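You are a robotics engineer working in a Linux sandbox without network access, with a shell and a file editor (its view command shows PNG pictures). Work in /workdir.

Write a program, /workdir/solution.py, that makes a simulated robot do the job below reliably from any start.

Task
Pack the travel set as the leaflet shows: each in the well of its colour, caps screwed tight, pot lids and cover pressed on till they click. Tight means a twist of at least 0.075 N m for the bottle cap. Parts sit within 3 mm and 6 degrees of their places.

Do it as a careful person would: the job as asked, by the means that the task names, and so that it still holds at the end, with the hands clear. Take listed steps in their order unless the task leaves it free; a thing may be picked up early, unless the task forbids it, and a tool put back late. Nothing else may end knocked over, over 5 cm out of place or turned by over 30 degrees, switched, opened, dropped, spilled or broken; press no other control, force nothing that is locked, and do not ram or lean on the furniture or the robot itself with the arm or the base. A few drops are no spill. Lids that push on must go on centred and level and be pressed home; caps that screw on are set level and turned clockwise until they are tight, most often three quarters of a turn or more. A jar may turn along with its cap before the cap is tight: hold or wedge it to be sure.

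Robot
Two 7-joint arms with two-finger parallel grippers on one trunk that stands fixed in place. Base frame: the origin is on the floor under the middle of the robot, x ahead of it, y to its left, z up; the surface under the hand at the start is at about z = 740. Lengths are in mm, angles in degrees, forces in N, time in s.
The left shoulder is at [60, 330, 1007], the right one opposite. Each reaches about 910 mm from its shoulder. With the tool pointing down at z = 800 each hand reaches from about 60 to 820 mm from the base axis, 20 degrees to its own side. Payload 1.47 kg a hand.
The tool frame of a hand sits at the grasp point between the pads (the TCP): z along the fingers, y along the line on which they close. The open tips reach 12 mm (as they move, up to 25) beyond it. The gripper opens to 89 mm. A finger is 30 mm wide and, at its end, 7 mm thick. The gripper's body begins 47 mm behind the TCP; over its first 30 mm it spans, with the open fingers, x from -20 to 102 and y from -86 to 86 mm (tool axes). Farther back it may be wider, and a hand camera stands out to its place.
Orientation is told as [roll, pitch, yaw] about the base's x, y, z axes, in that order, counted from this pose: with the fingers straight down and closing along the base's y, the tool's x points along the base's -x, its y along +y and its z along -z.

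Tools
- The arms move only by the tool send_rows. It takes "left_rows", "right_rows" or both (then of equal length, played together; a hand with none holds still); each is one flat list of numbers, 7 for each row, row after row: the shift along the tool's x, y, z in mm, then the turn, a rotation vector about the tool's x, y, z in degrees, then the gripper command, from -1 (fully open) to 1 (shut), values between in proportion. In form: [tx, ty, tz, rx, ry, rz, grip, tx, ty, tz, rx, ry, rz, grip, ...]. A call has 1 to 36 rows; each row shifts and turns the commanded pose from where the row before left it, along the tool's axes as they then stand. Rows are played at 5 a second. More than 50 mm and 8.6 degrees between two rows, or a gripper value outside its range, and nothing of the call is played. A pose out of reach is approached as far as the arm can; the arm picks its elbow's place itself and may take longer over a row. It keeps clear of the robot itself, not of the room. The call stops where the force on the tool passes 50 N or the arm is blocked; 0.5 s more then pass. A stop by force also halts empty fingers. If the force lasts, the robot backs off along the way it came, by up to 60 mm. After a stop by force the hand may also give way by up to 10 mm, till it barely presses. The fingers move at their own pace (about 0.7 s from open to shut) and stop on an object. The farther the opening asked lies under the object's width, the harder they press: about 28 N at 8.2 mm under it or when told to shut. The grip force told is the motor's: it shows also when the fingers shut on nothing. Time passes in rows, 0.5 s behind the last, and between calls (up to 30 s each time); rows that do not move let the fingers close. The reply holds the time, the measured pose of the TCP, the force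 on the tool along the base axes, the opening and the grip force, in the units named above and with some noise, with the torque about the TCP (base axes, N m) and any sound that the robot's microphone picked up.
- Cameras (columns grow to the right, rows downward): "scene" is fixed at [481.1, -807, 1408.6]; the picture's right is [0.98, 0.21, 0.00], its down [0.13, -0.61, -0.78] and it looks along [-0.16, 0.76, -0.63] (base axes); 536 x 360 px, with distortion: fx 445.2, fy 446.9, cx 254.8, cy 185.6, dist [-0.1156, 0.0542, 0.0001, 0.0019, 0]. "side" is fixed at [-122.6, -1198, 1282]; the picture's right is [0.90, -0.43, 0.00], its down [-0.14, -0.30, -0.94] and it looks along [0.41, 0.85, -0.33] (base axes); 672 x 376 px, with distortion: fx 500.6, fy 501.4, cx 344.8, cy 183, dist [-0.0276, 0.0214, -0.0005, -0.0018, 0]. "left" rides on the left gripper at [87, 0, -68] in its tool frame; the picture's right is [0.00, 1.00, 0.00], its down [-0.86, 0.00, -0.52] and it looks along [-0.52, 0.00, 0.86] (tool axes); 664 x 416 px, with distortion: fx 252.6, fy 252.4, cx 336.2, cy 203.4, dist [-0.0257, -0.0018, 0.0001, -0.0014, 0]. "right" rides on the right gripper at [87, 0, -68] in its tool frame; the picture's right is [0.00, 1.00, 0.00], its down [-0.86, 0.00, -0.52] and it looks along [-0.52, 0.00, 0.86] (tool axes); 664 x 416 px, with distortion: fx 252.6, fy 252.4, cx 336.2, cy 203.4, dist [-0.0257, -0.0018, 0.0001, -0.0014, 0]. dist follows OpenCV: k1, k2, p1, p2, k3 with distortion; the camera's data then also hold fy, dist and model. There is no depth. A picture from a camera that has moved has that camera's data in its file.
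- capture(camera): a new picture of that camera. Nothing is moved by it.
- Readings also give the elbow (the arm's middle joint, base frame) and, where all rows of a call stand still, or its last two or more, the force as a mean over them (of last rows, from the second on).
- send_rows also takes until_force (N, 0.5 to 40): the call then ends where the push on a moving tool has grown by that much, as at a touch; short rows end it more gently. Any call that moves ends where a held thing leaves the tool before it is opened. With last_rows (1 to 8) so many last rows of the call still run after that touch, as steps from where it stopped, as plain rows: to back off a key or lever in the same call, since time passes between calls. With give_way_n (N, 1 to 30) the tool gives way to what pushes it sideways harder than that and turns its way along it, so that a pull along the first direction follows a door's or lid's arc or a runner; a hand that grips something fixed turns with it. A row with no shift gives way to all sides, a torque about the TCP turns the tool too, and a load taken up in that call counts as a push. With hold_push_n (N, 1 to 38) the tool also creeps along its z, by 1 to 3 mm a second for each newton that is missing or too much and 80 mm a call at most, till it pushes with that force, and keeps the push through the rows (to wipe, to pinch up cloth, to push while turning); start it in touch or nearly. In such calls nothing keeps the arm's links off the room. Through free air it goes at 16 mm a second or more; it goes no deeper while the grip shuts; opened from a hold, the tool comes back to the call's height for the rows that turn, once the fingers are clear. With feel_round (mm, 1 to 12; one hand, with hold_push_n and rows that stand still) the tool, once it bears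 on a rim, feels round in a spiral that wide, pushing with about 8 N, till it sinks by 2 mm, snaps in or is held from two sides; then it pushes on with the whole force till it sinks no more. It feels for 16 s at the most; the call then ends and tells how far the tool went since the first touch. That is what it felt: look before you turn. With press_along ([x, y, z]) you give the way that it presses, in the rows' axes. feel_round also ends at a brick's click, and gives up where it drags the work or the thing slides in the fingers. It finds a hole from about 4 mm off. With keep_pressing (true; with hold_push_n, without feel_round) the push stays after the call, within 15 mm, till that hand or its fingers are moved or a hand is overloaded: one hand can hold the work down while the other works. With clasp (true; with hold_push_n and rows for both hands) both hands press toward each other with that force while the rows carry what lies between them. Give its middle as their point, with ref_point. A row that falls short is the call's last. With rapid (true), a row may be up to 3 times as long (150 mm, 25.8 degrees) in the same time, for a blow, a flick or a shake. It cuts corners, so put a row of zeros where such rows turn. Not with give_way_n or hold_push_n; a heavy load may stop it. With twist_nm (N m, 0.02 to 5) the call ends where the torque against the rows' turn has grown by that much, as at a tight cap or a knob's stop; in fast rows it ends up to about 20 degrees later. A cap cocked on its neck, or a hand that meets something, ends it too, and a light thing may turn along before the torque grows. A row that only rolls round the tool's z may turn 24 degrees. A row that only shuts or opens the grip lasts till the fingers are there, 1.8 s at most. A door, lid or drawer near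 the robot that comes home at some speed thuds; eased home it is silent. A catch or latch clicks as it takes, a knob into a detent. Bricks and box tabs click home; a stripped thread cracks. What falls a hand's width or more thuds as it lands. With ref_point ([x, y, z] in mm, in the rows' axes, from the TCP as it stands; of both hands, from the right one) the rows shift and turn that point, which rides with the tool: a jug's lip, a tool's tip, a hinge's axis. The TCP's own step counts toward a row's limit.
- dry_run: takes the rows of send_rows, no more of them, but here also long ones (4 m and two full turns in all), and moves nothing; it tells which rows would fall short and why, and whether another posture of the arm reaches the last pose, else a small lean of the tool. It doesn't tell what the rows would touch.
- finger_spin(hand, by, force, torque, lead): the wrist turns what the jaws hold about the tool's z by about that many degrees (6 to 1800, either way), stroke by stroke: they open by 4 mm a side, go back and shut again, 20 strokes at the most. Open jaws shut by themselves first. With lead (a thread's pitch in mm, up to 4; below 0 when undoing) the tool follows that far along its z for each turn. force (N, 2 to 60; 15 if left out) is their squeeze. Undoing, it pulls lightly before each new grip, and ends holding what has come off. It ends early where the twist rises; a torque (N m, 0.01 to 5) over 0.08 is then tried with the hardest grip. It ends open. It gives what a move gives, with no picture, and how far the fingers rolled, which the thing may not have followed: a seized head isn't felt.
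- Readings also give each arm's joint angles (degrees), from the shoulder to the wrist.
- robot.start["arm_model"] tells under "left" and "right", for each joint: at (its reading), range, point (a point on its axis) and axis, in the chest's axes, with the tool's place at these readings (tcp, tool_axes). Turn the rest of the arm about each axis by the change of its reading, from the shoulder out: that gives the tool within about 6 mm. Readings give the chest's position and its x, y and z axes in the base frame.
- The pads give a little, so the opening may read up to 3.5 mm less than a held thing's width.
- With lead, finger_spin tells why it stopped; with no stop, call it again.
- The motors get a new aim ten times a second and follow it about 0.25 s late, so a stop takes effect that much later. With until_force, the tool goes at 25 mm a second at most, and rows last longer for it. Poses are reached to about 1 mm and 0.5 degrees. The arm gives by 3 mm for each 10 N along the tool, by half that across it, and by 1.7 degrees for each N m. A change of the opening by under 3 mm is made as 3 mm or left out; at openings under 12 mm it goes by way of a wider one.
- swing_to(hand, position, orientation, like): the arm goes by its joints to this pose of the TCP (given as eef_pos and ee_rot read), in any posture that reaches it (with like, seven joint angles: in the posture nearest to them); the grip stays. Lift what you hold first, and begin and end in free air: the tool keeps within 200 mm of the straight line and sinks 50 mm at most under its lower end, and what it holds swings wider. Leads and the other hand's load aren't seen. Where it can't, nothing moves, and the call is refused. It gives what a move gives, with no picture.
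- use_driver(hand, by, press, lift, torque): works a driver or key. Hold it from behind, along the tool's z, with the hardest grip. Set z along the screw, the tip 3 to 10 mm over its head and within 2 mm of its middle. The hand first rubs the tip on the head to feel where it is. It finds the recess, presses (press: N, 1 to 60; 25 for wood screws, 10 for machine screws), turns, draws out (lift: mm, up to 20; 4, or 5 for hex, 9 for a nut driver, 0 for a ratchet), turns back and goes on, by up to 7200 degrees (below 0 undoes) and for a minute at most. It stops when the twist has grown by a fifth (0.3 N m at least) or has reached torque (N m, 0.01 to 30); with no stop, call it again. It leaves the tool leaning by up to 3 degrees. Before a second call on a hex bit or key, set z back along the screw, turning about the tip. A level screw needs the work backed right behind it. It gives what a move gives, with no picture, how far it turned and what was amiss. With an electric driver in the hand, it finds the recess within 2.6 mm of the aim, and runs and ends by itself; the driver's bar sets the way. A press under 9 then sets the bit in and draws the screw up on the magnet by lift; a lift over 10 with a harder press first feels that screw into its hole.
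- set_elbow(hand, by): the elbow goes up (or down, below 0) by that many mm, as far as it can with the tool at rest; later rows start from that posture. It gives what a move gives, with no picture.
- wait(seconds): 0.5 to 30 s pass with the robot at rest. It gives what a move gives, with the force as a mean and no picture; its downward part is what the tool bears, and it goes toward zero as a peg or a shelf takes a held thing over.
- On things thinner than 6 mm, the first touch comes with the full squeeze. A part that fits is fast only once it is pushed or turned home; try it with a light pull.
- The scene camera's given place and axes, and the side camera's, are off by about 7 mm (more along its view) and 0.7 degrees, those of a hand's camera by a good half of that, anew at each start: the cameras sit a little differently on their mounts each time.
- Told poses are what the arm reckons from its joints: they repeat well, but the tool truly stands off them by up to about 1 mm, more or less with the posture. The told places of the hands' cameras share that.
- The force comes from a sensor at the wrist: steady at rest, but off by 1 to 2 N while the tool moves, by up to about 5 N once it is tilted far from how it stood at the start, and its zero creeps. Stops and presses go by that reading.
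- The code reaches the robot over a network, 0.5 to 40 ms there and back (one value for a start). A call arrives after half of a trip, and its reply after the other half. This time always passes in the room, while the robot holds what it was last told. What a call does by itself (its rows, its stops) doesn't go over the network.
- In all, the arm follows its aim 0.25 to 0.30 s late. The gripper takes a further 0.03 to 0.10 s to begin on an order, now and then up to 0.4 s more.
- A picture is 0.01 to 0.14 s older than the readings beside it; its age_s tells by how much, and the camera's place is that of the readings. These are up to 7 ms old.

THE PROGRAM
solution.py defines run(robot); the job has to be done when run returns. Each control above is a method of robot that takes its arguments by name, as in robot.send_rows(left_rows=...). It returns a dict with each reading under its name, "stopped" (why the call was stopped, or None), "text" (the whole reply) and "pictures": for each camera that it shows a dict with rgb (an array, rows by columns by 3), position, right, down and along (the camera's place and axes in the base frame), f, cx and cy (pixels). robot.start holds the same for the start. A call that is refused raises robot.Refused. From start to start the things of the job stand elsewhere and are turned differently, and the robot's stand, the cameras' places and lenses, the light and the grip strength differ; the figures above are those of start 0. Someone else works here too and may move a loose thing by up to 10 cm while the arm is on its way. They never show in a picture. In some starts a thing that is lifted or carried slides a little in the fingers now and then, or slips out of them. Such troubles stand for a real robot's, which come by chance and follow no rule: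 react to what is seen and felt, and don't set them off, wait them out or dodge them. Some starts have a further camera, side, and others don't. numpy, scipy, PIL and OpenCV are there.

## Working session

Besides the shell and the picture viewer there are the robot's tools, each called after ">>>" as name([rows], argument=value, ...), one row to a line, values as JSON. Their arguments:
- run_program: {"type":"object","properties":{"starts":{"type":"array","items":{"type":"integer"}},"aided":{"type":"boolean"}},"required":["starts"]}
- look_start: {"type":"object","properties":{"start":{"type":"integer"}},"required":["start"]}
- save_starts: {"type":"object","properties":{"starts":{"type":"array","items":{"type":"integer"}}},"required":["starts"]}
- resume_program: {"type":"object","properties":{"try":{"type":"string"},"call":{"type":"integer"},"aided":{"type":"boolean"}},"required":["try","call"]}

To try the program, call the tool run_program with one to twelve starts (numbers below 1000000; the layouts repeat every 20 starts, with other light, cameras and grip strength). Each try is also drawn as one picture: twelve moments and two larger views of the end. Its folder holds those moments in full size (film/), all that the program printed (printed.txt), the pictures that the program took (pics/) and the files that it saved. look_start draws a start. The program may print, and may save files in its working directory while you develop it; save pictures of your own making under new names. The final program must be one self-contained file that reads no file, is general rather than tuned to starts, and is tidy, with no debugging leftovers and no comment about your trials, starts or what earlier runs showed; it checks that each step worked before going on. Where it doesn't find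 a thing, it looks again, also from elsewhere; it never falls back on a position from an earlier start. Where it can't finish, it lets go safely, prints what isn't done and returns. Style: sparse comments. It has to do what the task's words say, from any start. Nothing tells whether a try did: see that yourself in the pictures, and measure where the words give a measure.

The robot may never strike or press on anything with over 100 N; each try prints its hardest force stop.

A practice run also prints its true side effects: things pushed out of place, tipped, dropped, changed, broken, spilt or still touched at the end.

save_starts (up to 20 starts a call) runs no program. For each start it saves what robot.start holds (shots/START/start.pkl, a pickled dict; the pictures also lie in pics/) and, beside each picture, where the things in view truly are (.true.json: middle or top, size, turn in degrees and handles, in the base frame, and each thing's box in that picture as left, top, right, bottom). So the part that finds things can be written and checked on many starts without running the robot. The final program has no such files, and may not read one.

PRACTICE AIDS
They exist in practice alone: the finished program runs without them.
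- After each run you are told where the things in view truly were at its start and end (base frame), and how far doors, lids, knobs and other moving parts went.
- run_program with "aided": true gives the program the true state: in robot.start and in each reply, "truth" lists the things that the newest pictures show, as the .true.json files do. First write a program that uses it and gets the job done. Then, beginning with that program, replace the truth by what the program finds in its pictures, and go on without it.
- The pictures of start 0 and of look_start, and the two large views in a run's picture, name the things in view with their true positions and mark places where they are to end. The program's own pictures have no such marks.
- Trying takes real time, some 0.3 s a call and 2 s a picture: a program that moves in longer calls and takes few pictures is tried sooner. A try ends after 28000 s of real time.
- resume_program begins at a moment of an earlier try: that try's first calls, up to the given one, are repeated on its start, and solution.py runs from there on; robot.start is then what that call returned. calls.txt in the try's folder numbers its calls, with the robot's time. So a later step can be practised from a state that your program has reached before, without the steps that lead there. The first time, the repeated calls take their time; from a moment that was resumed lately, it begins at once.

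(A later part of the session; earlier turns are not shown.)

View /workdir/pics/m1.png

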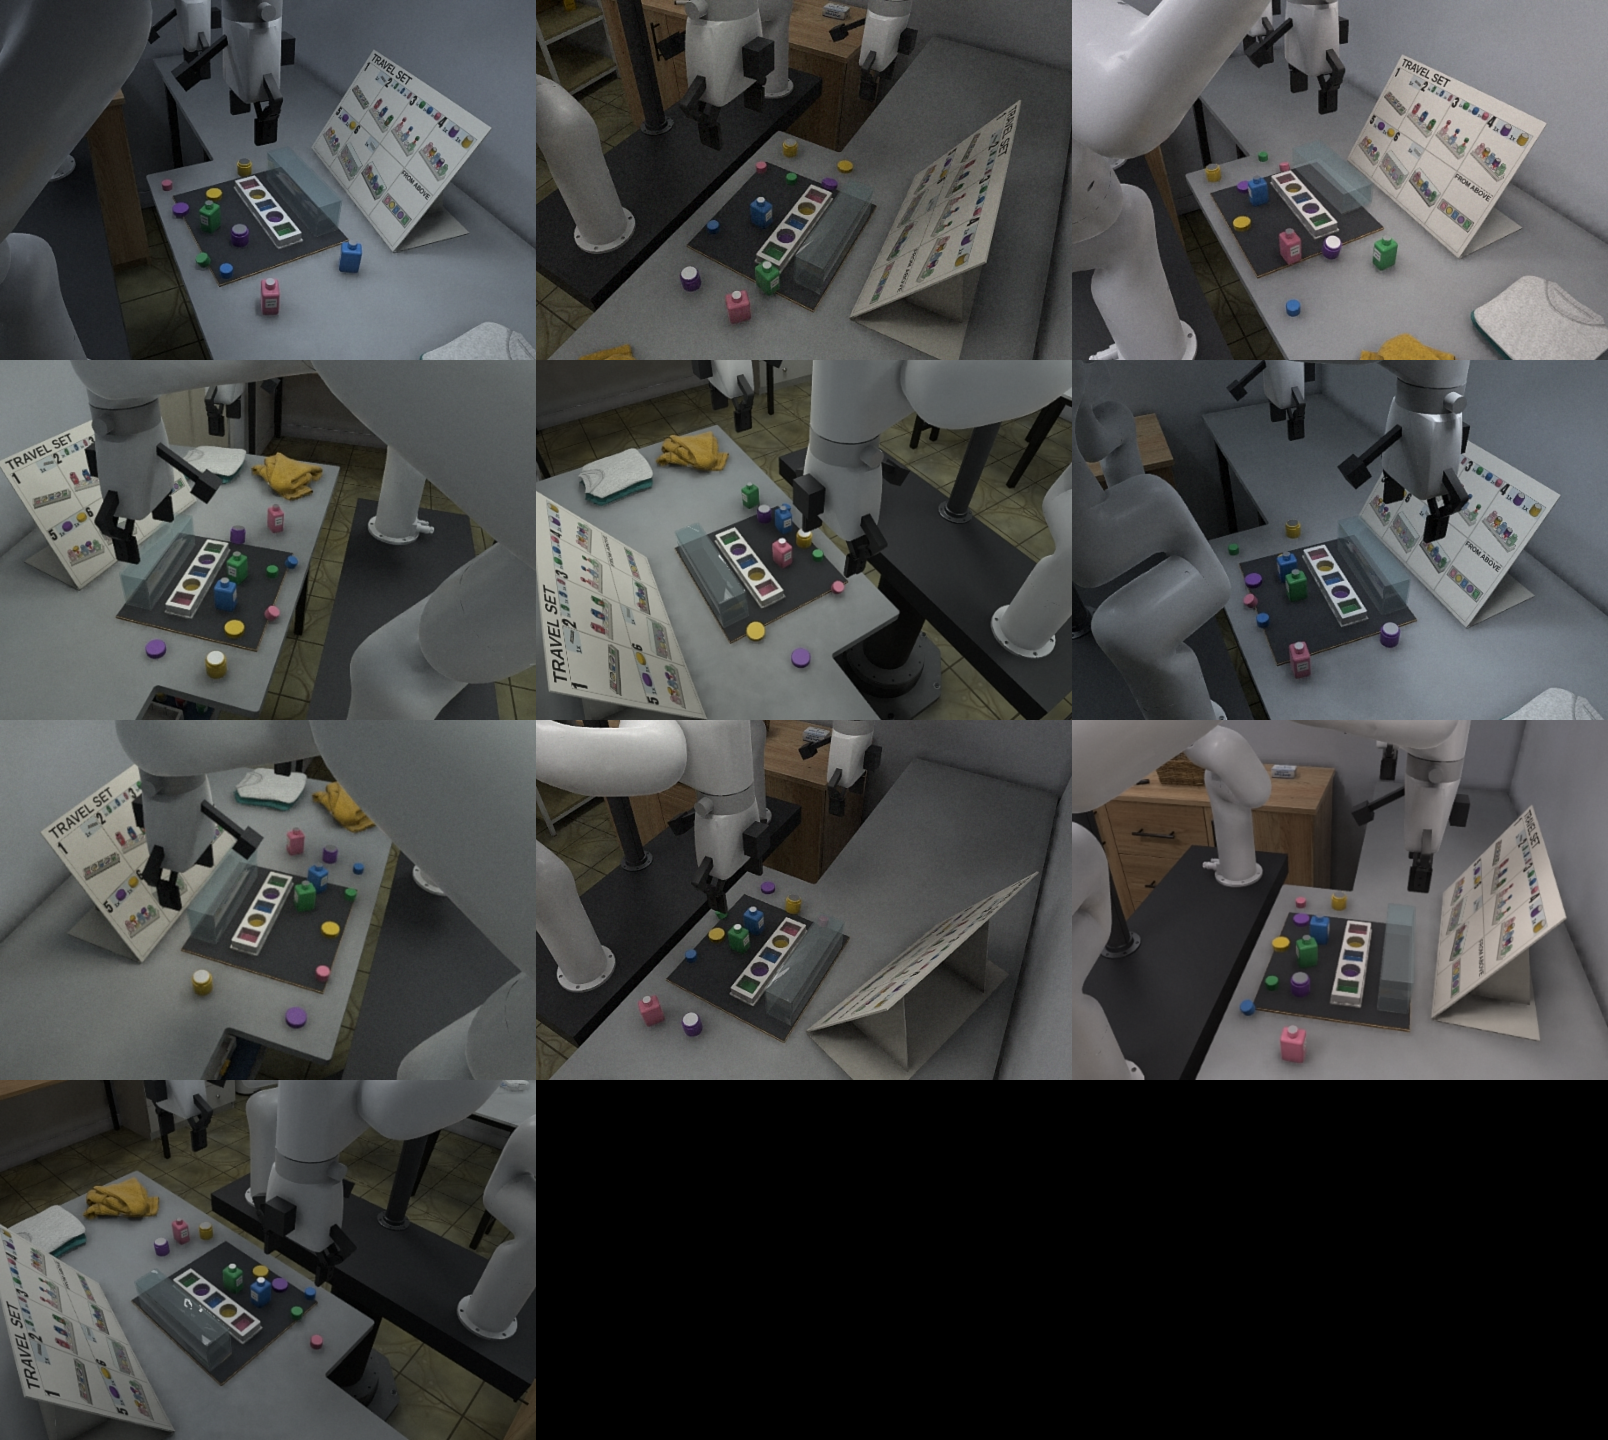

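```bash
cd /workdir; cat > base.py <<'E'
import numpy as np, cv2, pickle, time
from scipy.spatial.transform import Rotation as Rot
R0=np.diag([-1.,1,-1])
def ori(r=0,p=0,y=0): return Rot.from_euler('xyz',[r,p,y],degrees=True).as_matrix()@R0
class H:
    def __init__(s,robot,side):
        s.r=robot; s.side=side; s.g=-1; s.upd(robot.start)
    def upd(s,o):
        s.o=o; s.p=np.array(o[s.side+'_eef_pos']); s.R=ori(*o[s.side+'_ee_rot']); return o
    def rows(s,wps,step=45,ang=8):
        p,R=s.p.copy(),s.R.copy(); out=[]
        for (q,Q,g) in wps:
            q=np.array(q,float); Q=R if Q is None else Q
            rv=Rot.from_matrix(R.T@Q).as_rotvec()
            n=max(1,int(np.ceil(max(np.linalg.norm(q-p)/step,np.degrees(np.linalg.norm(rv))/ang))))
            d=(q-p)/n
            for i in range(n):
                out.append([*(R.T@d),*np.degrees(rv/n),g]); R=R@Rot.from_rotvec(rv/n).as_matrix()
            p=q
        return out
    def go(s,q,Q=None,g=None,step=45,ang=8,still=0,**k):
        if g is not None: s.g=g
        r=s.rows([(q,Q,s.g)],step,ang)+[[0]*6+[s.g]]*still
        for i in range(0,len(r),36):
            o=s.upd(s.r.send_rows(**{s.side+'_rows':[float(x) for a in r[i:i+36] for x in a]},**k))
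            if o['stopped']: print('STOP',o['stopped']); break
        return o
    def grip(s,w,n=1):
        s.g=1-2*w/88.8
        return s.upd(s.r.send_rows(**{s.side+'_rows':[0,0,0,0,0,0,s.g]*n}))
    def pic(s):
        return s.r.capture(camera=s.side)
E
cat base.py > solution.py; cat >> solution.py <<'E'
def run(robot):
    import os; print(os.getcwd(), os.listdir('.'))
    L=H(robot,'left'); R=H(robot,'right')
    o=R.go([350,-350,1050]); print(o['text']); print(list(o.keys())); print(list(o['pictures']))
    for y in (110,-10,-130):
      for (x,z) in ((610,930),(560,840)):
        o=L.go([x,y,z],ori(0,-35,0)); print(o['left_eef_pos'],o['left_ee_rot'],o['clock'],list(o['pictures']))
        o=L.pic()
    print(o['text'])
    L.go([450,0,950],ori())
    for q in ([400,-116,850],[330,-116,850],[330,-10,840],[480,-116,880]):
        o=L.go(q,ori());print(o['left_eef_pos'],o['left_ee_rot'],o['clock']); L.pic()
E
```

```text
(no output)
```

>>> run_program(starts=[0])

```text
start 0: the program ran to its end; ended at 17 s after 22 calls; force stops 0; side effects: none; picture: runs/002_start0/film.png
truly, at the start (base frame, mm): travel case middle [409.0, -116.0, 758.0], turned -90.0 degrees; travel bottle middle [452.0, -349.0, 774.0], turned 74.0 degrees; cream pot middle [314.0, 3.0, 763.0], turned -113.0 degrees; travel bottle middle [330.0, -56.0, 780.0], turned -90.0 degrees; cream pot middle [316.0, -196.0, 763.0], turned -33.0 degrees; travel bottle middle [329.0, -116.0, 780.0], turned -90.0 degrees; bottle cap middle [344.0, 100.0, 748.0], turned -47.0 degrees; pot lid middle [246.0, 89.0, 746.0], turned 144.0 degrees; bottle cap middle [255.0, -347.0, 748.0], turned 33.0 degrees; pot lid middle [243.0, 8.0, 752.0], turned 105.0 degrees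; bottle cap middle [266.0, -175.0, 754.0], turned -90.0 degrees; case cover middle [496.0, -117.0, 786.0], turned -90.0 degrees; black work board middle [384.0, -116.0, 743.0], turned -90.0 degrees; travel leaflet middle [693.0, -18.0, 873.0], turned -92.0 degrees
truly, at the end (base frame, mm): travel case middle [409.0, -116.0, 758.0], turned -90.0 degrees; travel bottle middle [452.0, -349.0, 774.0], turned 74.0 degrees; cream pot middle [314.0, 3.0, 763.0], turned -113.0 degrees; travel bottle middle [330.0, -56.0, 780.0], turned -90.0 degrees; cream pot middle [316.0, -196.0, 763.0], turned -33.0 degrees; travel bottle middle [329.0, -116.0, 780.0], turned -90.0 degrees; bottle cap middle [344.0, 100.0, 748.0], turned -47.0 degrees; pot lid middle [246.0, 89.0, 746.0], turned 144.0 degrees; bottle cap middle [255.0, -347.0, 748.0], turned 33.0 degrees; pot lid middle [243.0, 8.0, 752.0], turned 105.0 degrees; bottle cap middle [266.0, -175.0, 754.0], turned -90.0 degrees; case cover middle [496.0, -117.0, 786.0], turned -90.0 degrees; black work board middle [384.0, -116.0, 743.0], turned -90.0 degrees; travel leaflet middle [693.0, -18.0, 873.0], turned -92.0 degrees; yellow t-shirt middle [332.0, -602.0, 763.0], its own corners (two of the hem, then the upper outer ends) [[243.0, -622.0, 742.0], [313.0, -681.0, 755.0], [388.0, -690.0, 751.0], [297.0, -501.0, 741.0]], the middle of its top edge [439.0, -635.0, 754.0], 24% lying open; folded white t-shirt middle [568.0, -614.0, 770.0], turned -89.0 degrees
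/workdir/runs/002_start0 ['.link', 'solution.py', 'printed.txt', 'pics']
clock: 1.4
left_eef_pos: [446.7, 122.4, 1018.8]
left_ee_rot: [0.0, 0.0, 0.1]
left_contact_force: [-0.2, -0.1, 0.3]
left_moment: [0.02, -0.03, 0.0]
left_grip_width: 88.8
left_finger_force: 0.1
left_joint angles: [51.6, -8.1, -21.9, 116.6, -3.2, 71.0, -149.0]
left_elbow: [80.1, 337.0, 1303.9]
right_eef_pos: [349.3, -350.3, 1050.4]
right_ee_rot: [0.1, -0.2, 0.1]
right_contact_force: [-0.2, 0.3, -0.2]
right_moment: [-0.04, -0.02, -0.01]
right_grip_width: 88.8
right_finger_force: 0.1
right_joint angles: [62.2, -57.5, -40.2, 133.3, -33.2, 95.5, -146.1]
right_elbow: [-15.2, -544.8, 1198.0]
right joints allow a turn about the tool's z of: [360.0, -80.0]
chest position: [0.1, 0.0, 1007.2]
chest axes: [[1.0, 0.0, 0.0], [0.0, 1.0, -0.0001], [0.0, 0.0001, 1.0]]
['stopped', 'text', 'clock', 'left_eef_pos', 'left_ee_rot', 'left_contact_force', 'left_moment', 'left_grip_width', 'left_finger_force', 'left_joint angles', 'left_elbow', 'right_eef_pos', 'right_ee_rot', 'right_contact_force', 'right_moment', 'right_grip_width', 'right_finger_force', 'right_joint angles', 'right_elbow', "right joints allow a turn about the tool's z of", 'chest position', 'chest axes', 'pictures']
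[]
[610.3, 110.4, 929.8] [-0.1, -35.0, 0.0] 3.1 []
[559.5, 109.7, 840.5] [-0.3, -35.1, 0.2] 4.3 []
[610.5, -10.6, 929.3] [0.0, -34.9, 0.0] 5.8 []
[560.3, -8.9, 839.9] [0.4, -35.0, -0.2] 7.0 []
[609.6, -130.6, 930.4] [0.0, -34.9, 0.0] 8.5 []
[559.6, -130.3, 839.4] [-0.1, -35.0, 0.0] 9.8 []
taken
[399.3, -116.3, 849.7] [0.3, 0.1, -0.1] 13.0
[330.6, -115.9, 849.7] [-0.4, -0.1, 0.1] 13.9
[329.5, -9.6, 840.9] [0.0, 0.1, -0.1] 15.1
[480.3, -116.7, 879.1] [0.2, 0.3, 0.0] 16.7
```

```bash
cd /workdir; ls runs/002_start0 runs/002_start0/pics runs/002_start0/film; head -5 runs/002_start0/calls.txt | cut -c1-300; python3 -c "
import cv2,glob,numpy as np
f=sorted(glob.glob('runs/002_start0/pics/*left.png'))
print(f)
ims=[cv2.imread(x)[::-1,::-1] for x in f[-10:-4]]
cv2.imwrite('pics/a.png',np.vstack([np.hstack(ims[i*2:i*2+2]) for i in range(3)]))
ims=[cv2.imread(x) for x in f[-4:]]
cv2.imwrite('pics/b.png',np.vstack([np.hstack(ims[i*2:i*2+2]) for i in range(2)]))
"
```

```text
runs/002_start0:
calls.txt
film
film.png
pics
printed.txt
solution.py

runs/002_start0/film:
00_0s.png
01_0s.png
02_6s.png
03_6s.png
04_6s.png
05_11s.png
06_11s.png
07_17s.png
08_17s.png
09_17s.png
10_17s.png
11_17s.png

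runs/002_start0/pics:
000_left.json
000_left.png
000_right.json
000_right.png
000_scene.json
000_scene.png
000_side.json
000_side.png
003_left.json
003_left.png
005_left.json
005_left.png
008_left.json
008_left.png
010_left.json
010_left.png
012_left.json
012_left.png
014_left.json
014_left.png
018_left.json
018_left.png
020_left.json
020_left.png
022_left.json
022_left.png
025_left.json
025_left.png
1 1.4 s send_rows
2 3.1 s send_rows
3 3.1 s capture
4 4.3 s send_rows
5 4.3 s capture
['runs/002_start0/pics/000_left.png', 'runs/002_start0/pics/003_left.png', 'runs/002_start0/pics/005_left.png', 'runs/002_start0/pics/008_left.png', 'runs/002_start0/pics/010_left.png', 'runs/002_start0/pics/012_left.png', 'runs/002_start0/pics/014_left.png', 'runs/002_start0/pics/018_left.png', 'runs/002_start0/pics/020_left.png', 'runs/002_start0/pics/022_left.png', 'runs/002_start0/pics/025_left.png']
```

View /workdir/pics/a.png

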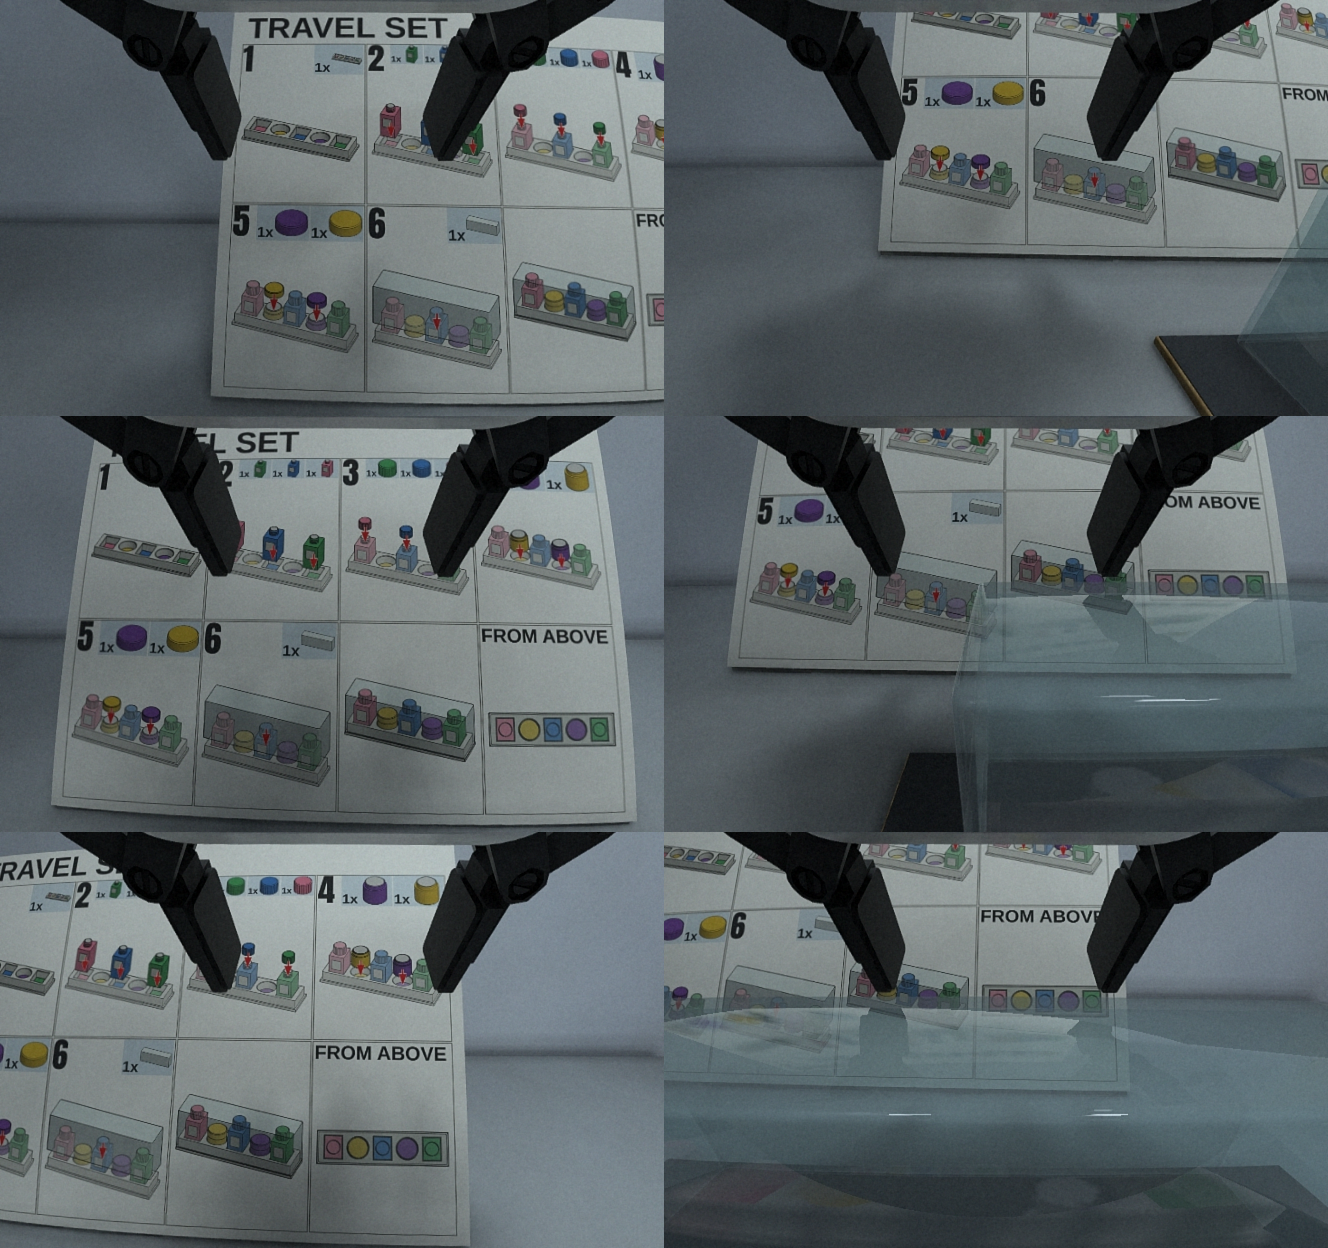

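View /workdir/pics/b.png

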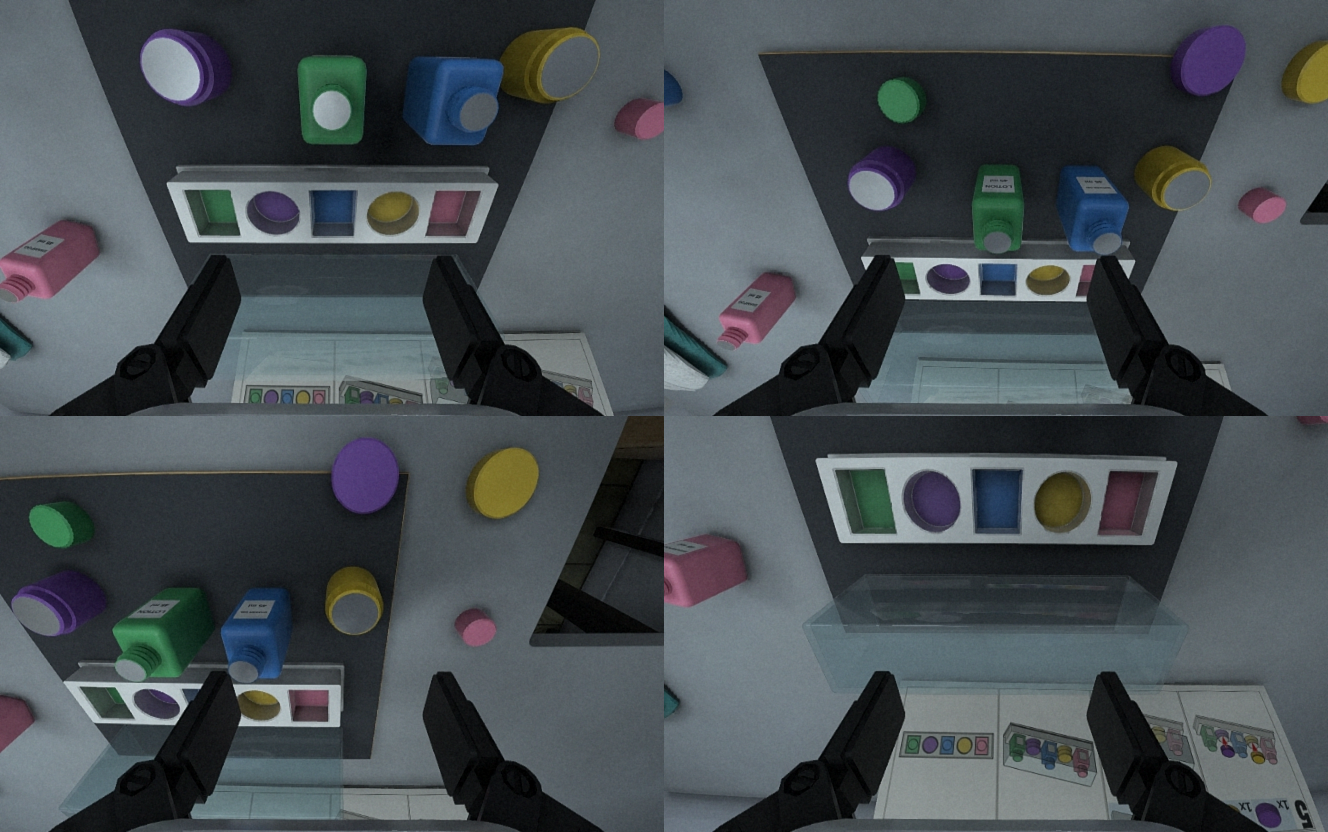

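```bash
cd /workdir; python3 -c "
import cv2,glob,numpy as np
a=cv2.imread('runs/002_start0/pics/008_left.png')[::-1,::-1]
b=cv2.imread('runs/002_start0/pics/003_left.png')[::-1,::-1]
c=cv2.imread('runs/002_start0/pics/012_left.png')[::-1,::-1]
def z(i): return np.clip(cv2.resize(i,None,fx=3,fy=3,interpolation=cv2.INTER_CUBIC)*1.5,0,255).astype(np.uint8)
cv2.imwrite('pics/a.png',np.vstack([z(b[40:380,230:660]),z(c[40:190,30:460])]))
"
```

```text
(no output)
```

View /workdir/pics/a.png

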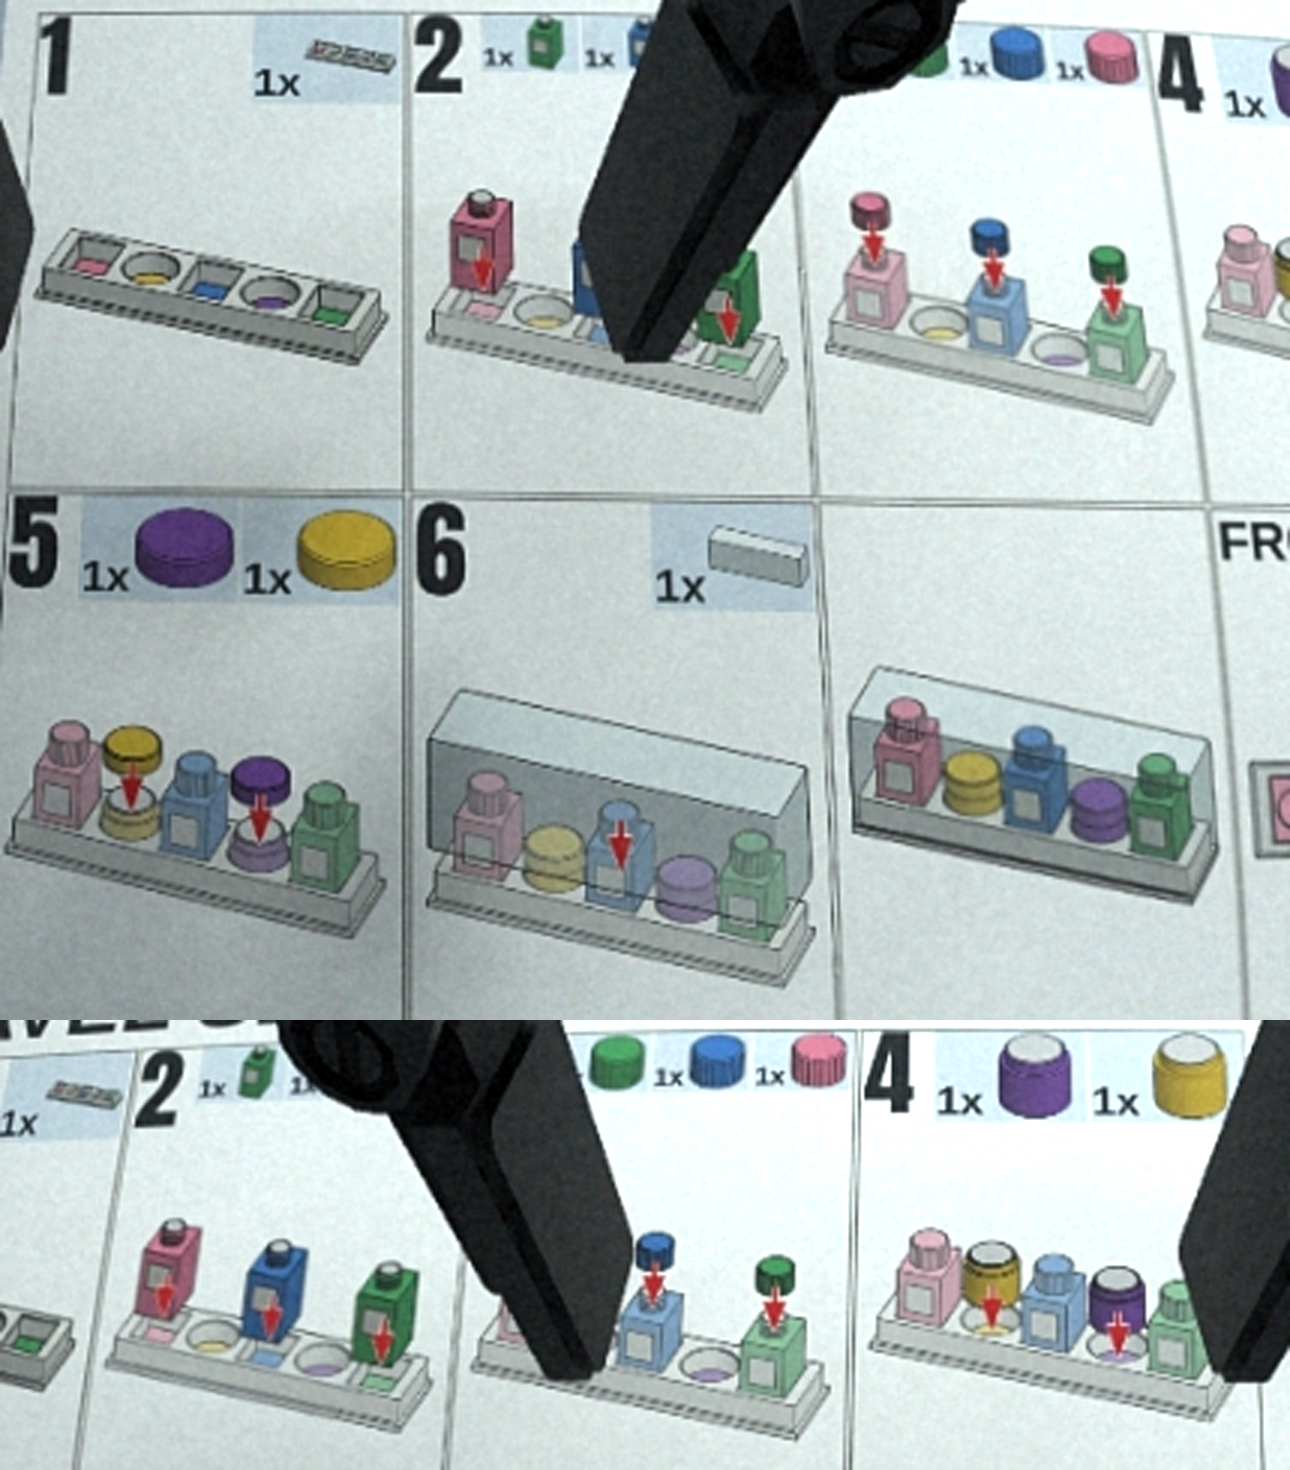

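>>> look_start(start=2)

```text
clock: 0.0
left_eef_pos: [468.2, 345.2, 1039.8]
left_ee_rot: [0.0, 0.0, 0.1]
left_contact_force: [0.0, 0.0, 0.0]
left_moment: [0.0, 0.0, 0.0]
left_grip_width: 88.7
left_finger_force: 0.1
left_joint angles: [-58.2, -21.7, 47.7, 118.7, 16.3, 76.8, 163.7]
left_elbow: [53.0, 244.8, 1292.1]
right_eef_pos: [453.5, -92.3, 1018.8]
right_ee_rot: [0.0, 0.0, 0.0]
right_contact_force: [0.0, 0.0, 0.0]
right_moment: [0.0, 0.0, 0.0]
right_grip_width: 88.7
right_finger_force: 0.0
right_joint angles: [25.5, -3.5, 5.4, 112.3, 0.4, 71.2, -149.2]
right_elbow: [89.0, -311.0, 1302.9]
chest position: [0.2, -0.0, 1007.0]
chest axes: [[1.0, 0.0004, 0.0], [-0.0004, 1.0, 0.0], [0.0, 0.0, 1.0]]
pictures: runs/003_start2/pics/000_scene.png, runs/003_start2/pics/000_right.png, runs/003_start2/pics/000_left.png, runs/003_start2/pics/000_side.png
```

```bash
cd /workdir; python3 -c "
import cv2,glob,numpy as np
ims=[cv2.imread(f'shots/{s}/pics/000_{c}.png') for s,c in ((2,'right'),(5,'right'),(8,'left'),(12,'right'),(12,'left'),(11,'right'))]
cv2.imwrite('pics/a.png',np.vstack([np.hstack(ims[i*2:i*2+2]) for i in range(3)]))
"; grep -h -o '{"name": "case cover[^}]*}' shots/{2,5,8,12}/pics/000_scene.true.json
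```

```text
{"name": "case cover", "centre": [497.0, 80.0, 775.0], "size": [230.0, 58.0, 81.0], "yaw": 84.0, "tilt": 90, "foot_top_z": [746.0, 804.0], "box": [158, 155, 253, 246]}
{"name": "case cover", "centre": [565.0, -161.0, 775.0], "size": [230.0, 58.0, 81.0], "yaw": -83.0, "tilt": 90, "foot_top_z": [746.0, 804.0], "box": [233, 192, 318, 287]}
{"name": "case cover", "centre": [562.0, -33.0, 775.0], "size": [230.0, 58.0, 81.0], "yaw": 91.0, "tilt": 90, "foot_top_z": [746.0, 804.0], "box": [137, 156, 222, 228]}
{"name": "case cover", "centre": [534.0, -73.0, 775.0], "size": [230.0, 58.0, 81.0], "yaw": 91.0, "tilt": 90, "foot_top_z": [746.0, 804.0], "box": [220, 140, 302, 215]}
```

View /workdir/pics/a.png

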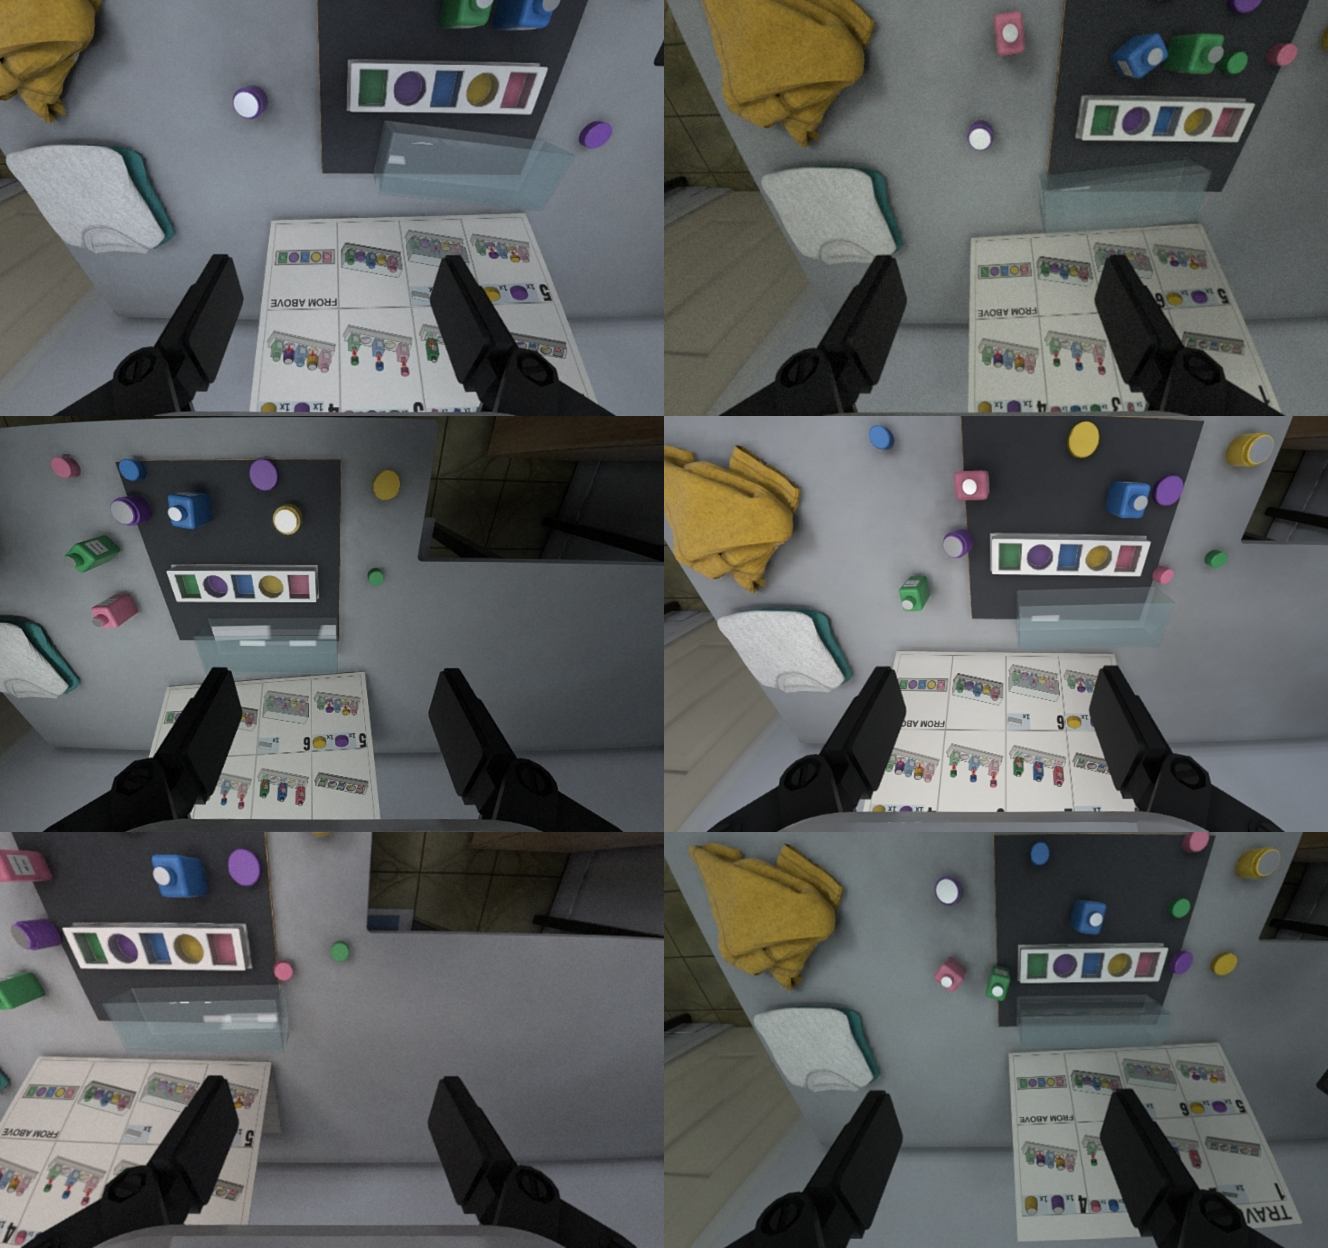

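```bash
cd /workdir; cat base.py > solution.py; cat >> solution.py <<'E'
def run(robot):
    L=H(robot,'left'); R=H(robot,'right')
    def show(h,tag): print(tag,h.o[h.side+'_eef_pos'],h.o[h.side+'_ee_rot'],h.o[h.side+'_joint angles'],h.o['clock'])
    o=L.upd(robot.swing_to(hand='left',position=[330,400,1000],orientation=[0,0,90],like=[-14,-20,0,80,0,90,-100])); show(L,'park'); print(o['text'])
    o=R.upd(robot.swing_to(hand='right',position=[380,-200,1000],orientation=[0,0,-90],like=[22,-20,0,80,0,90,-70])); show(R,'sw')
    for i in range(4):
        R.go([400,-116,900],ori(0,0,-90)); show(R,'rep')
    for i in range(2):
        R.go(R.p,R.R); show(R,'zero')
    for i in range(3):
        R.go(R.p+[0.3,0,0],R.R); show(R,'small')
    for yaw in (0,-45,-90,-135,-180,-225,-270):
        for d,z in ((0,900),(50,860)):
            Q=ori(0,0,yaw)
            R.go(np.array([400,-116,z])+Q[:,0]*(d-40),Q,still=1); show(R,'v'); R.pic()
    R.go([400,-116,900],ori(0,0,-180))
    R.go([400,-116,900],ori(0,0,-90))
    # low oblique views of the parts
    for q,yaw,p in (([452,-349,860],-90,0),([452,-349,830],-180,0),([452,-400,830],-90,0),([255,-347,860],-90,0),([255,-347,790],-90,0),([255,-390,790],-90,0),([255,-347,860],-90,0),([316,-196,860],-90,0),([316,-196,830],-90,0),([316,-196,830],-180,0),([316,-196,830],-270,0),([316,-196,900],-180,0),([496,-117,900],-90,0),([496,-117,860],-90,0),([496,-180,860],-90,0)):
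        R.go(q,ori(0,p,yaw),still=1); show(R,'v'); R.pic()
    for w in (70,58,38,25,0):
        o=R.grip(w); print(w,o['right_grip_width'],o['clock']); R.pic()
E
```

```text
(no output)
```

>>> run_program(starts=[0])

```text
start 0: the program ran to its end; ended at 77 s after 81 calls; force stops 0; side effects: none; picture: runs/004_start0/film.png
truly, at the start (base frame, mm): travel case middle [409.0, -116.0, 758.0], turned -90.0 degrees; travel bottle middle [452.0, -349.0, 774.0], turned 74.0 degrees; cream pot middle [314.0, 3.0, 763.0], turned -113.0 degrees; travel bottle middle [330.0, -56.0, 780.0], turned -90.0 degrees; cream pot middle [316.0, -196.0, 763.0], turned -33.0 degrees; travel bottle middle [329.0, -116.0, 780.0], turned -90.0 degrees; bottle cap middle [344.0, 100.0, 748.0], turned -47.0 degrees; pot lid middle [246.0, 89.0, 746.0], turned 144.0 degrees; bottle cap middle [255.0, -347.0, 748.0], turned 33.0 degrees; pot lid middle [243.0, 8.0, 752.0], turned 105.0 degrees; bottle cap middle [266.0, -175.0, 754.0], turned -90.0 degrees; case cover middle [496.0, -117.0, 786.0], turned -90.0 degrees; black work board middle [384.0, -116.0, 743.0], turned -90.0 degrees; travel leaflet middle [693.0, -18.0, 873.0], turned -92.0 degrees
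truly, at the end (base frame, mm): travel case middle [409.0, -116.0, 758.0], turned -90.0 degrees; travel bottle middle [452.0, -349.0, 774.0], turned 74.0 degrees; cream pot middle [314.0, 3.0, 763.0], turned -113.0 degrees; travel bottle middle [330.0, -56.0, 780.0], turned -90.0 degrees; cream pot middle [316.0, -196.0, 763.0], turned -33.0 degrees; travel bottle middle [329.0, -116.0, 780.0], turned -90.0 degrees; bottle cap middle [344.0, 100.0, 748.0], turned -47.0 degrees; pot lid middle [246.0, 89.0, 746.0], turned 144.0 degrees; bottle cap middle [255.0, -347.0, 748.0], turned 33.0 degrees; pot lid middle [243.0, 8.0, 752.0], turned 105.0 degrees; bottle cap middle [266.0, -175.0, 754.0], turned -90.0 degrees; case cover middle [496.0, -117.0, 786.0], turned -90.0 degrees; black work board middle [384.0, -116.0, 743.0], turned -90.0 degrees; travel leaflet middle [693.0, -18.0, 873.0], turned -92.0 degrees; folded teal t-shirt middle [575.0, -608.0, 750.0], turned -91.0 degrees; folded white t-shirt middle [568.0, -614.0, 770.0], turned -89.0 degrees
.0, -44.9] [67.2, -4.6, -33.6, 140.6, -3.7, 43.5, -98.6] 19.2
v [400.0, -156.3, 899.9] [0.2, 0.2, -90.1] [60.6, -14.1, -32.8, 141.3, -9.7, 50.8, -55.2] 21.2
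v [400.2, -105.4, 860.2] [-0.1, -0.4, -90.1] [64.3, -2.7, -30.8, 138.7, -2.3, 44.0, -54.7] 22.4
v [372.1, -144.8, 900.3] [-0.2, 0.1, -135.0] [55.7, -17.1, -24.6, 144.6, -8.7, 51.2, -7.5] 24.3
v [406.3, -108.4, 859.3] [0.0, 0.1, -134.9] [58.2, -2.1, -25.6, 138.4, -1.2, 43.3, -11.6] 25.5
v [360.3, -116.1, 900.0] [0.0, 0.1, 179.8] [56.8, -15.3, -20.8, 143.6, -7.0, 50.9, 41.3] 27.5
v [409.8, -116.3, 860.2] [0.2, -0.2, -179.6] [55.9, -2.1, -24.4, 138.3, -1.4, 43.9, 32.1] 28.6
v [372.0, -87.7, 899.8] [-0.2, 0.2, 134.8] [54.5, -9.6, -16.2, 138.7, -3.7, 50.4, 86.1] 30.6
v [406.7, -122.7, 859.7] [0.3, -0.1, 134.9] [51.2, -3.1, -20.3, 139.5, -1.5, 43.8, 77.2] 31.8
v [399.9, -76.1, 900.6] [-0.2, -0.3, 90.0] [51.1, -4.0, -14.3, 133.0, -1.2, 50.6, 127.6] 33.8
v [399.8, -126.1, 860.0] [0.4, 0.0, 90.1] [47.8, -4.5, -16.9, 141.0, -1.6, 43.7, 122.0] 34.9
v [452.2, -349.5, 860.7] [0.1, -0.2, -90.1] [53.4, -9.4, -56.0, 141.9, -11.6, 44.0, -83.8] 42.9
v [452.1, -349.0, 829.6] [0.1, -0.1, -179.9] [44.7, -1.6, -47.5, 143.6, -2.1, 37.6, -1.3] 46.1
v [452.0, -400.2, 829.1] [0.1, 0.1, -89.9] [39.6, -0.2, -49.8, 142.6, -0.1, 37.5, -100.1] 49.2
v [254.4, -346.8, 860.7] [0.2, 0.0, -90.0] [17.5, -61.2, -27.4, 175.7, -26.5, 64.8, -74.6] 51.0
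v [254.8, -347.1, 789.4] [-0.4, 0.0, -90.1] [17.5, -42.8, -37.9, 181.0, -38.3, 42.5, -71.7] 52.2
v [255.2, -389.6, 790.4] [0.2, 0.1, -90.0] [10.2, -42.3, -43.4, 179.2, -42.7, 42.7, -80.6] 53.2
v [255.3, -346.5, 859.4] [-0.1, -0.2, -89.9] [18.7, -60.7, -28.4, 175.5, -27.5, 64.9, -73.7] 54.3
v [315.9, -196.2, 860.4] [-0.1, -0.1, -90.0] [43.7, -27.9, -17.2, 161.2, -11.1, 46.3, -53.9] 55.9
v [316.1, -196.3, 830.4] [-0.1, 0.0, -90.1] [43.9, -22.6, -18.2, 163.3, -11.0, 38.8, -54.3] 56.9
v [316.4, -195.8, 830.3] [-0.1, 0.1, 180.0] [29.7, -21.7, -2.3, 163.6, -1.4, 37.9, 28.6] 60.0
v [316.1, -195.9, 830.9] [-0.1, 0.0, 90.1] [13.6, -22.5, 15.7, 163.5, 9.5, 38.6, 110.6] 63.2
v [315.8, -196.3, 900.0] [-0.3, -0.3, -180.0] [30.8, -32.0, -3.4, 157.5, -1.7, 54.6, 28.9] 66.4
v [496.9, -116.6, 900.3] [0.3, -0.3, -89.9] [37.7, 7.5, -11.9, 119.6, 1.4, 53.0, -65.0] 69.5
v [495.5, -117.1, 859.8] [0.2, 0.2, -90.0] [37.0, 10.8, -11.3, 122.7, 3.0, 46.4, -66.2] 70.5
v [496.1, -180.2, 859.8] [-0.4, 0.0, -90.3] [32.6, 7.2, -13.8, 127.5, 2.5, 46.0, -72.7] 71.7
70 70.0 72.6
58 58.0 73.6
38 38.0 74.8
25 24.8 75.7
0 0.0 76.9
```

```bash
cd /workdir; head -38 runs/004_start0/printed.txt | grep -v -e ^right_ -e chest; ls runs/004_start0/pics/*right.png | wc -l; cat > mont.py <<'E'
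import cv2,sys,glob,numpy as np
def mont(fs,out='pics/a.png',cols=2,sc=1,crop=None,gain=1):
    ims=[cv2.imread(f) if isinstance(f,str) else f for f in fs]
    if crop: ims=[i[crop[1]:crop[3],crop[0]:crop[2]] for i in ims]
    ims=[cv2.resize(i,None,fx=sc,fy=sc,interpolation=cv2.INTER_CUBIC if sc>1 else cv2.INTER_AREA) for i in ims]
    h=max(i.shape[0] for i in ims); w=max(i.shape[1] for i in ims)
    ims=[np.pad(i,((0,h-i.shape[0]),(0,w-i.shape[1]),(0,0))) for i in ims]
    while len(ims)%cols: ims.append(ims[0]*0)
    cv2.imwrite(out,np.clip(np.vstack([np.hstack(ims[i:i+cols]) for i in range(0,len(ims),cols)])*float(gain),0,255).astype(np.uint8))
E
python3 -c "
from mont import *
f=sorted(glob.glob('runs/004_start0/pics/*right.png'))[1:]
mont([f[i] for i in (4,5,8,9,15,18,22,23)],gain=1.3)
mont([f[i] for i in (26,27,28,30,32,33)],'pics/b.png',gain=1.3)
"
```

```text
park [330.2, 400.5, 1000.4] [-0.2, 0.0, 90.2] [44.6, -58.1, -40.9, 143.2, -33.9, 87.6, -68.3] 2.3
clock: 2.3
left_eef_pos: [330.2, 400.5, 1000.4]
left_ee_rot: [-0.2, 0.0, 90.2]
left_contact_force: [-0.3, 0.2, 0.1]
left_moment: [-0.04, -0.05, 0.0]
left_grip_width: 88.8
left_finger_force: 0.0
left_joint angles: [44.6, -58.1, -40.9, 143.2, -33.9, 87.6, -68.3]
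left_elbow: [-78.0, 513.8, 1194.9]
sw [380.0, -200.1, 1000.1] [0.1, -0.1, -90.0] [57.9, -30.0, -29.9, 135.5, -15.4, 71.7, -53.6] 4.7
rep [399.8, -116.0, 900.2] [-0.1, -0.4, -89.9] [64.0, -9.1, -31.0, 137.0, -6.3, 51.2, -52.9] 5.9
rep [400.2, -115.7, 899.6] [-0.1, 0.1, -89.9] [64.0, -9.1, -31.3, 137.1, -5.8, 50.8, -53.4] 6.6
rep [400.1, -115.5, 900.9] [0.4, 0.3, -90.4] [63.8, -9.6, -31.0, 137.5, -6.3, 50.4, -52.5] 7.3
rep [399.9, -117.0, 899.2] [-0.1, 0.2, -89.9] [63.8, -9.2, -31.3, 137.4, -5.9, 50.7, -53.5] 8.1
zero [399.7, -116.9, 899.1] [-0.1, 0.2, -89.9] [63.8, -9.2, -31.2, 137.4, -5.9, 50.7, -53.5] 8.8
zero [399.7, -116.9, 899.2] [-0.1, 0.2, -89.9] [63.8, -9.2, -31.2, 137.4, -5.9, 50.7, -53.5] 9.6
small [399.7, -116.9, 899.1] [-0.1, 0.2, -89.9] [63.8, -9.2, -31.2, 137.4, -5.9, 50.7, -53.5] 10.3
small [399.7, -116.9, 899.1] [-0.1, 0.2, -89.9] [63.8, -9.2, -31.2, 137.4, -5.9, 50.7, -53.5] 11.1
small [400.8, -116.9, 899.3] [-0.1, 0.2, -89.9] [63.8, -9.0, -31.3, 137.2, -5.8, 50.7, -53.6] 11.8
v [440.4, -116.0, 900.2] [-0.2, 0.3, 0.1] [65.2, -1.5, -35.6, 129.9, -1.1, 51.7, -149.9] 14.9
v [389.2, -115.1, 859.7] [-0.1, -0.2, -0.1] [72.4, -6.7, -39.2, 142.0, -6.4, 43.2, -141.9] 16.1
v [428.2, -145.1, 900.3] [0.1, 0.2, -44.9] [64.6, -7.5, -37.4, 135.2, -5.6, 50.9, -104.1] 18.1
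v [392.7, -108.9, 859.9] [-0.1, 0.0, -44.9] [67.2, -4.6, -33.6, 140.6, -3.7, 43.5, -98.6] 19.2
v [400.0, -156.3, 899.9] [0.2, 0.2, -90.1] [60.6, -14.1, -32.8, 141.3, -9.7, 50.8, -55.2] 21.2
v [400.2, -105.4, 860.2] [-0.1, -0.4, -90.1] [64.3, -2.7, -30.8, 138.7, -2.3, 44.0, -54.7] 22.4
v [372.1, -144.8, 900.3] [-0.2, 0.1, -135.0] [55.7, -17.1, -24.6, 144.6, -8.7, 51.2, -7.5] 24.3
v [406.3, -108.4, 859.3] [0.0, 0.1, -134.9] [58.2, -2.1, -25.6, 138.4, -1.2, 43.3, -11.6] 25.5
35
```

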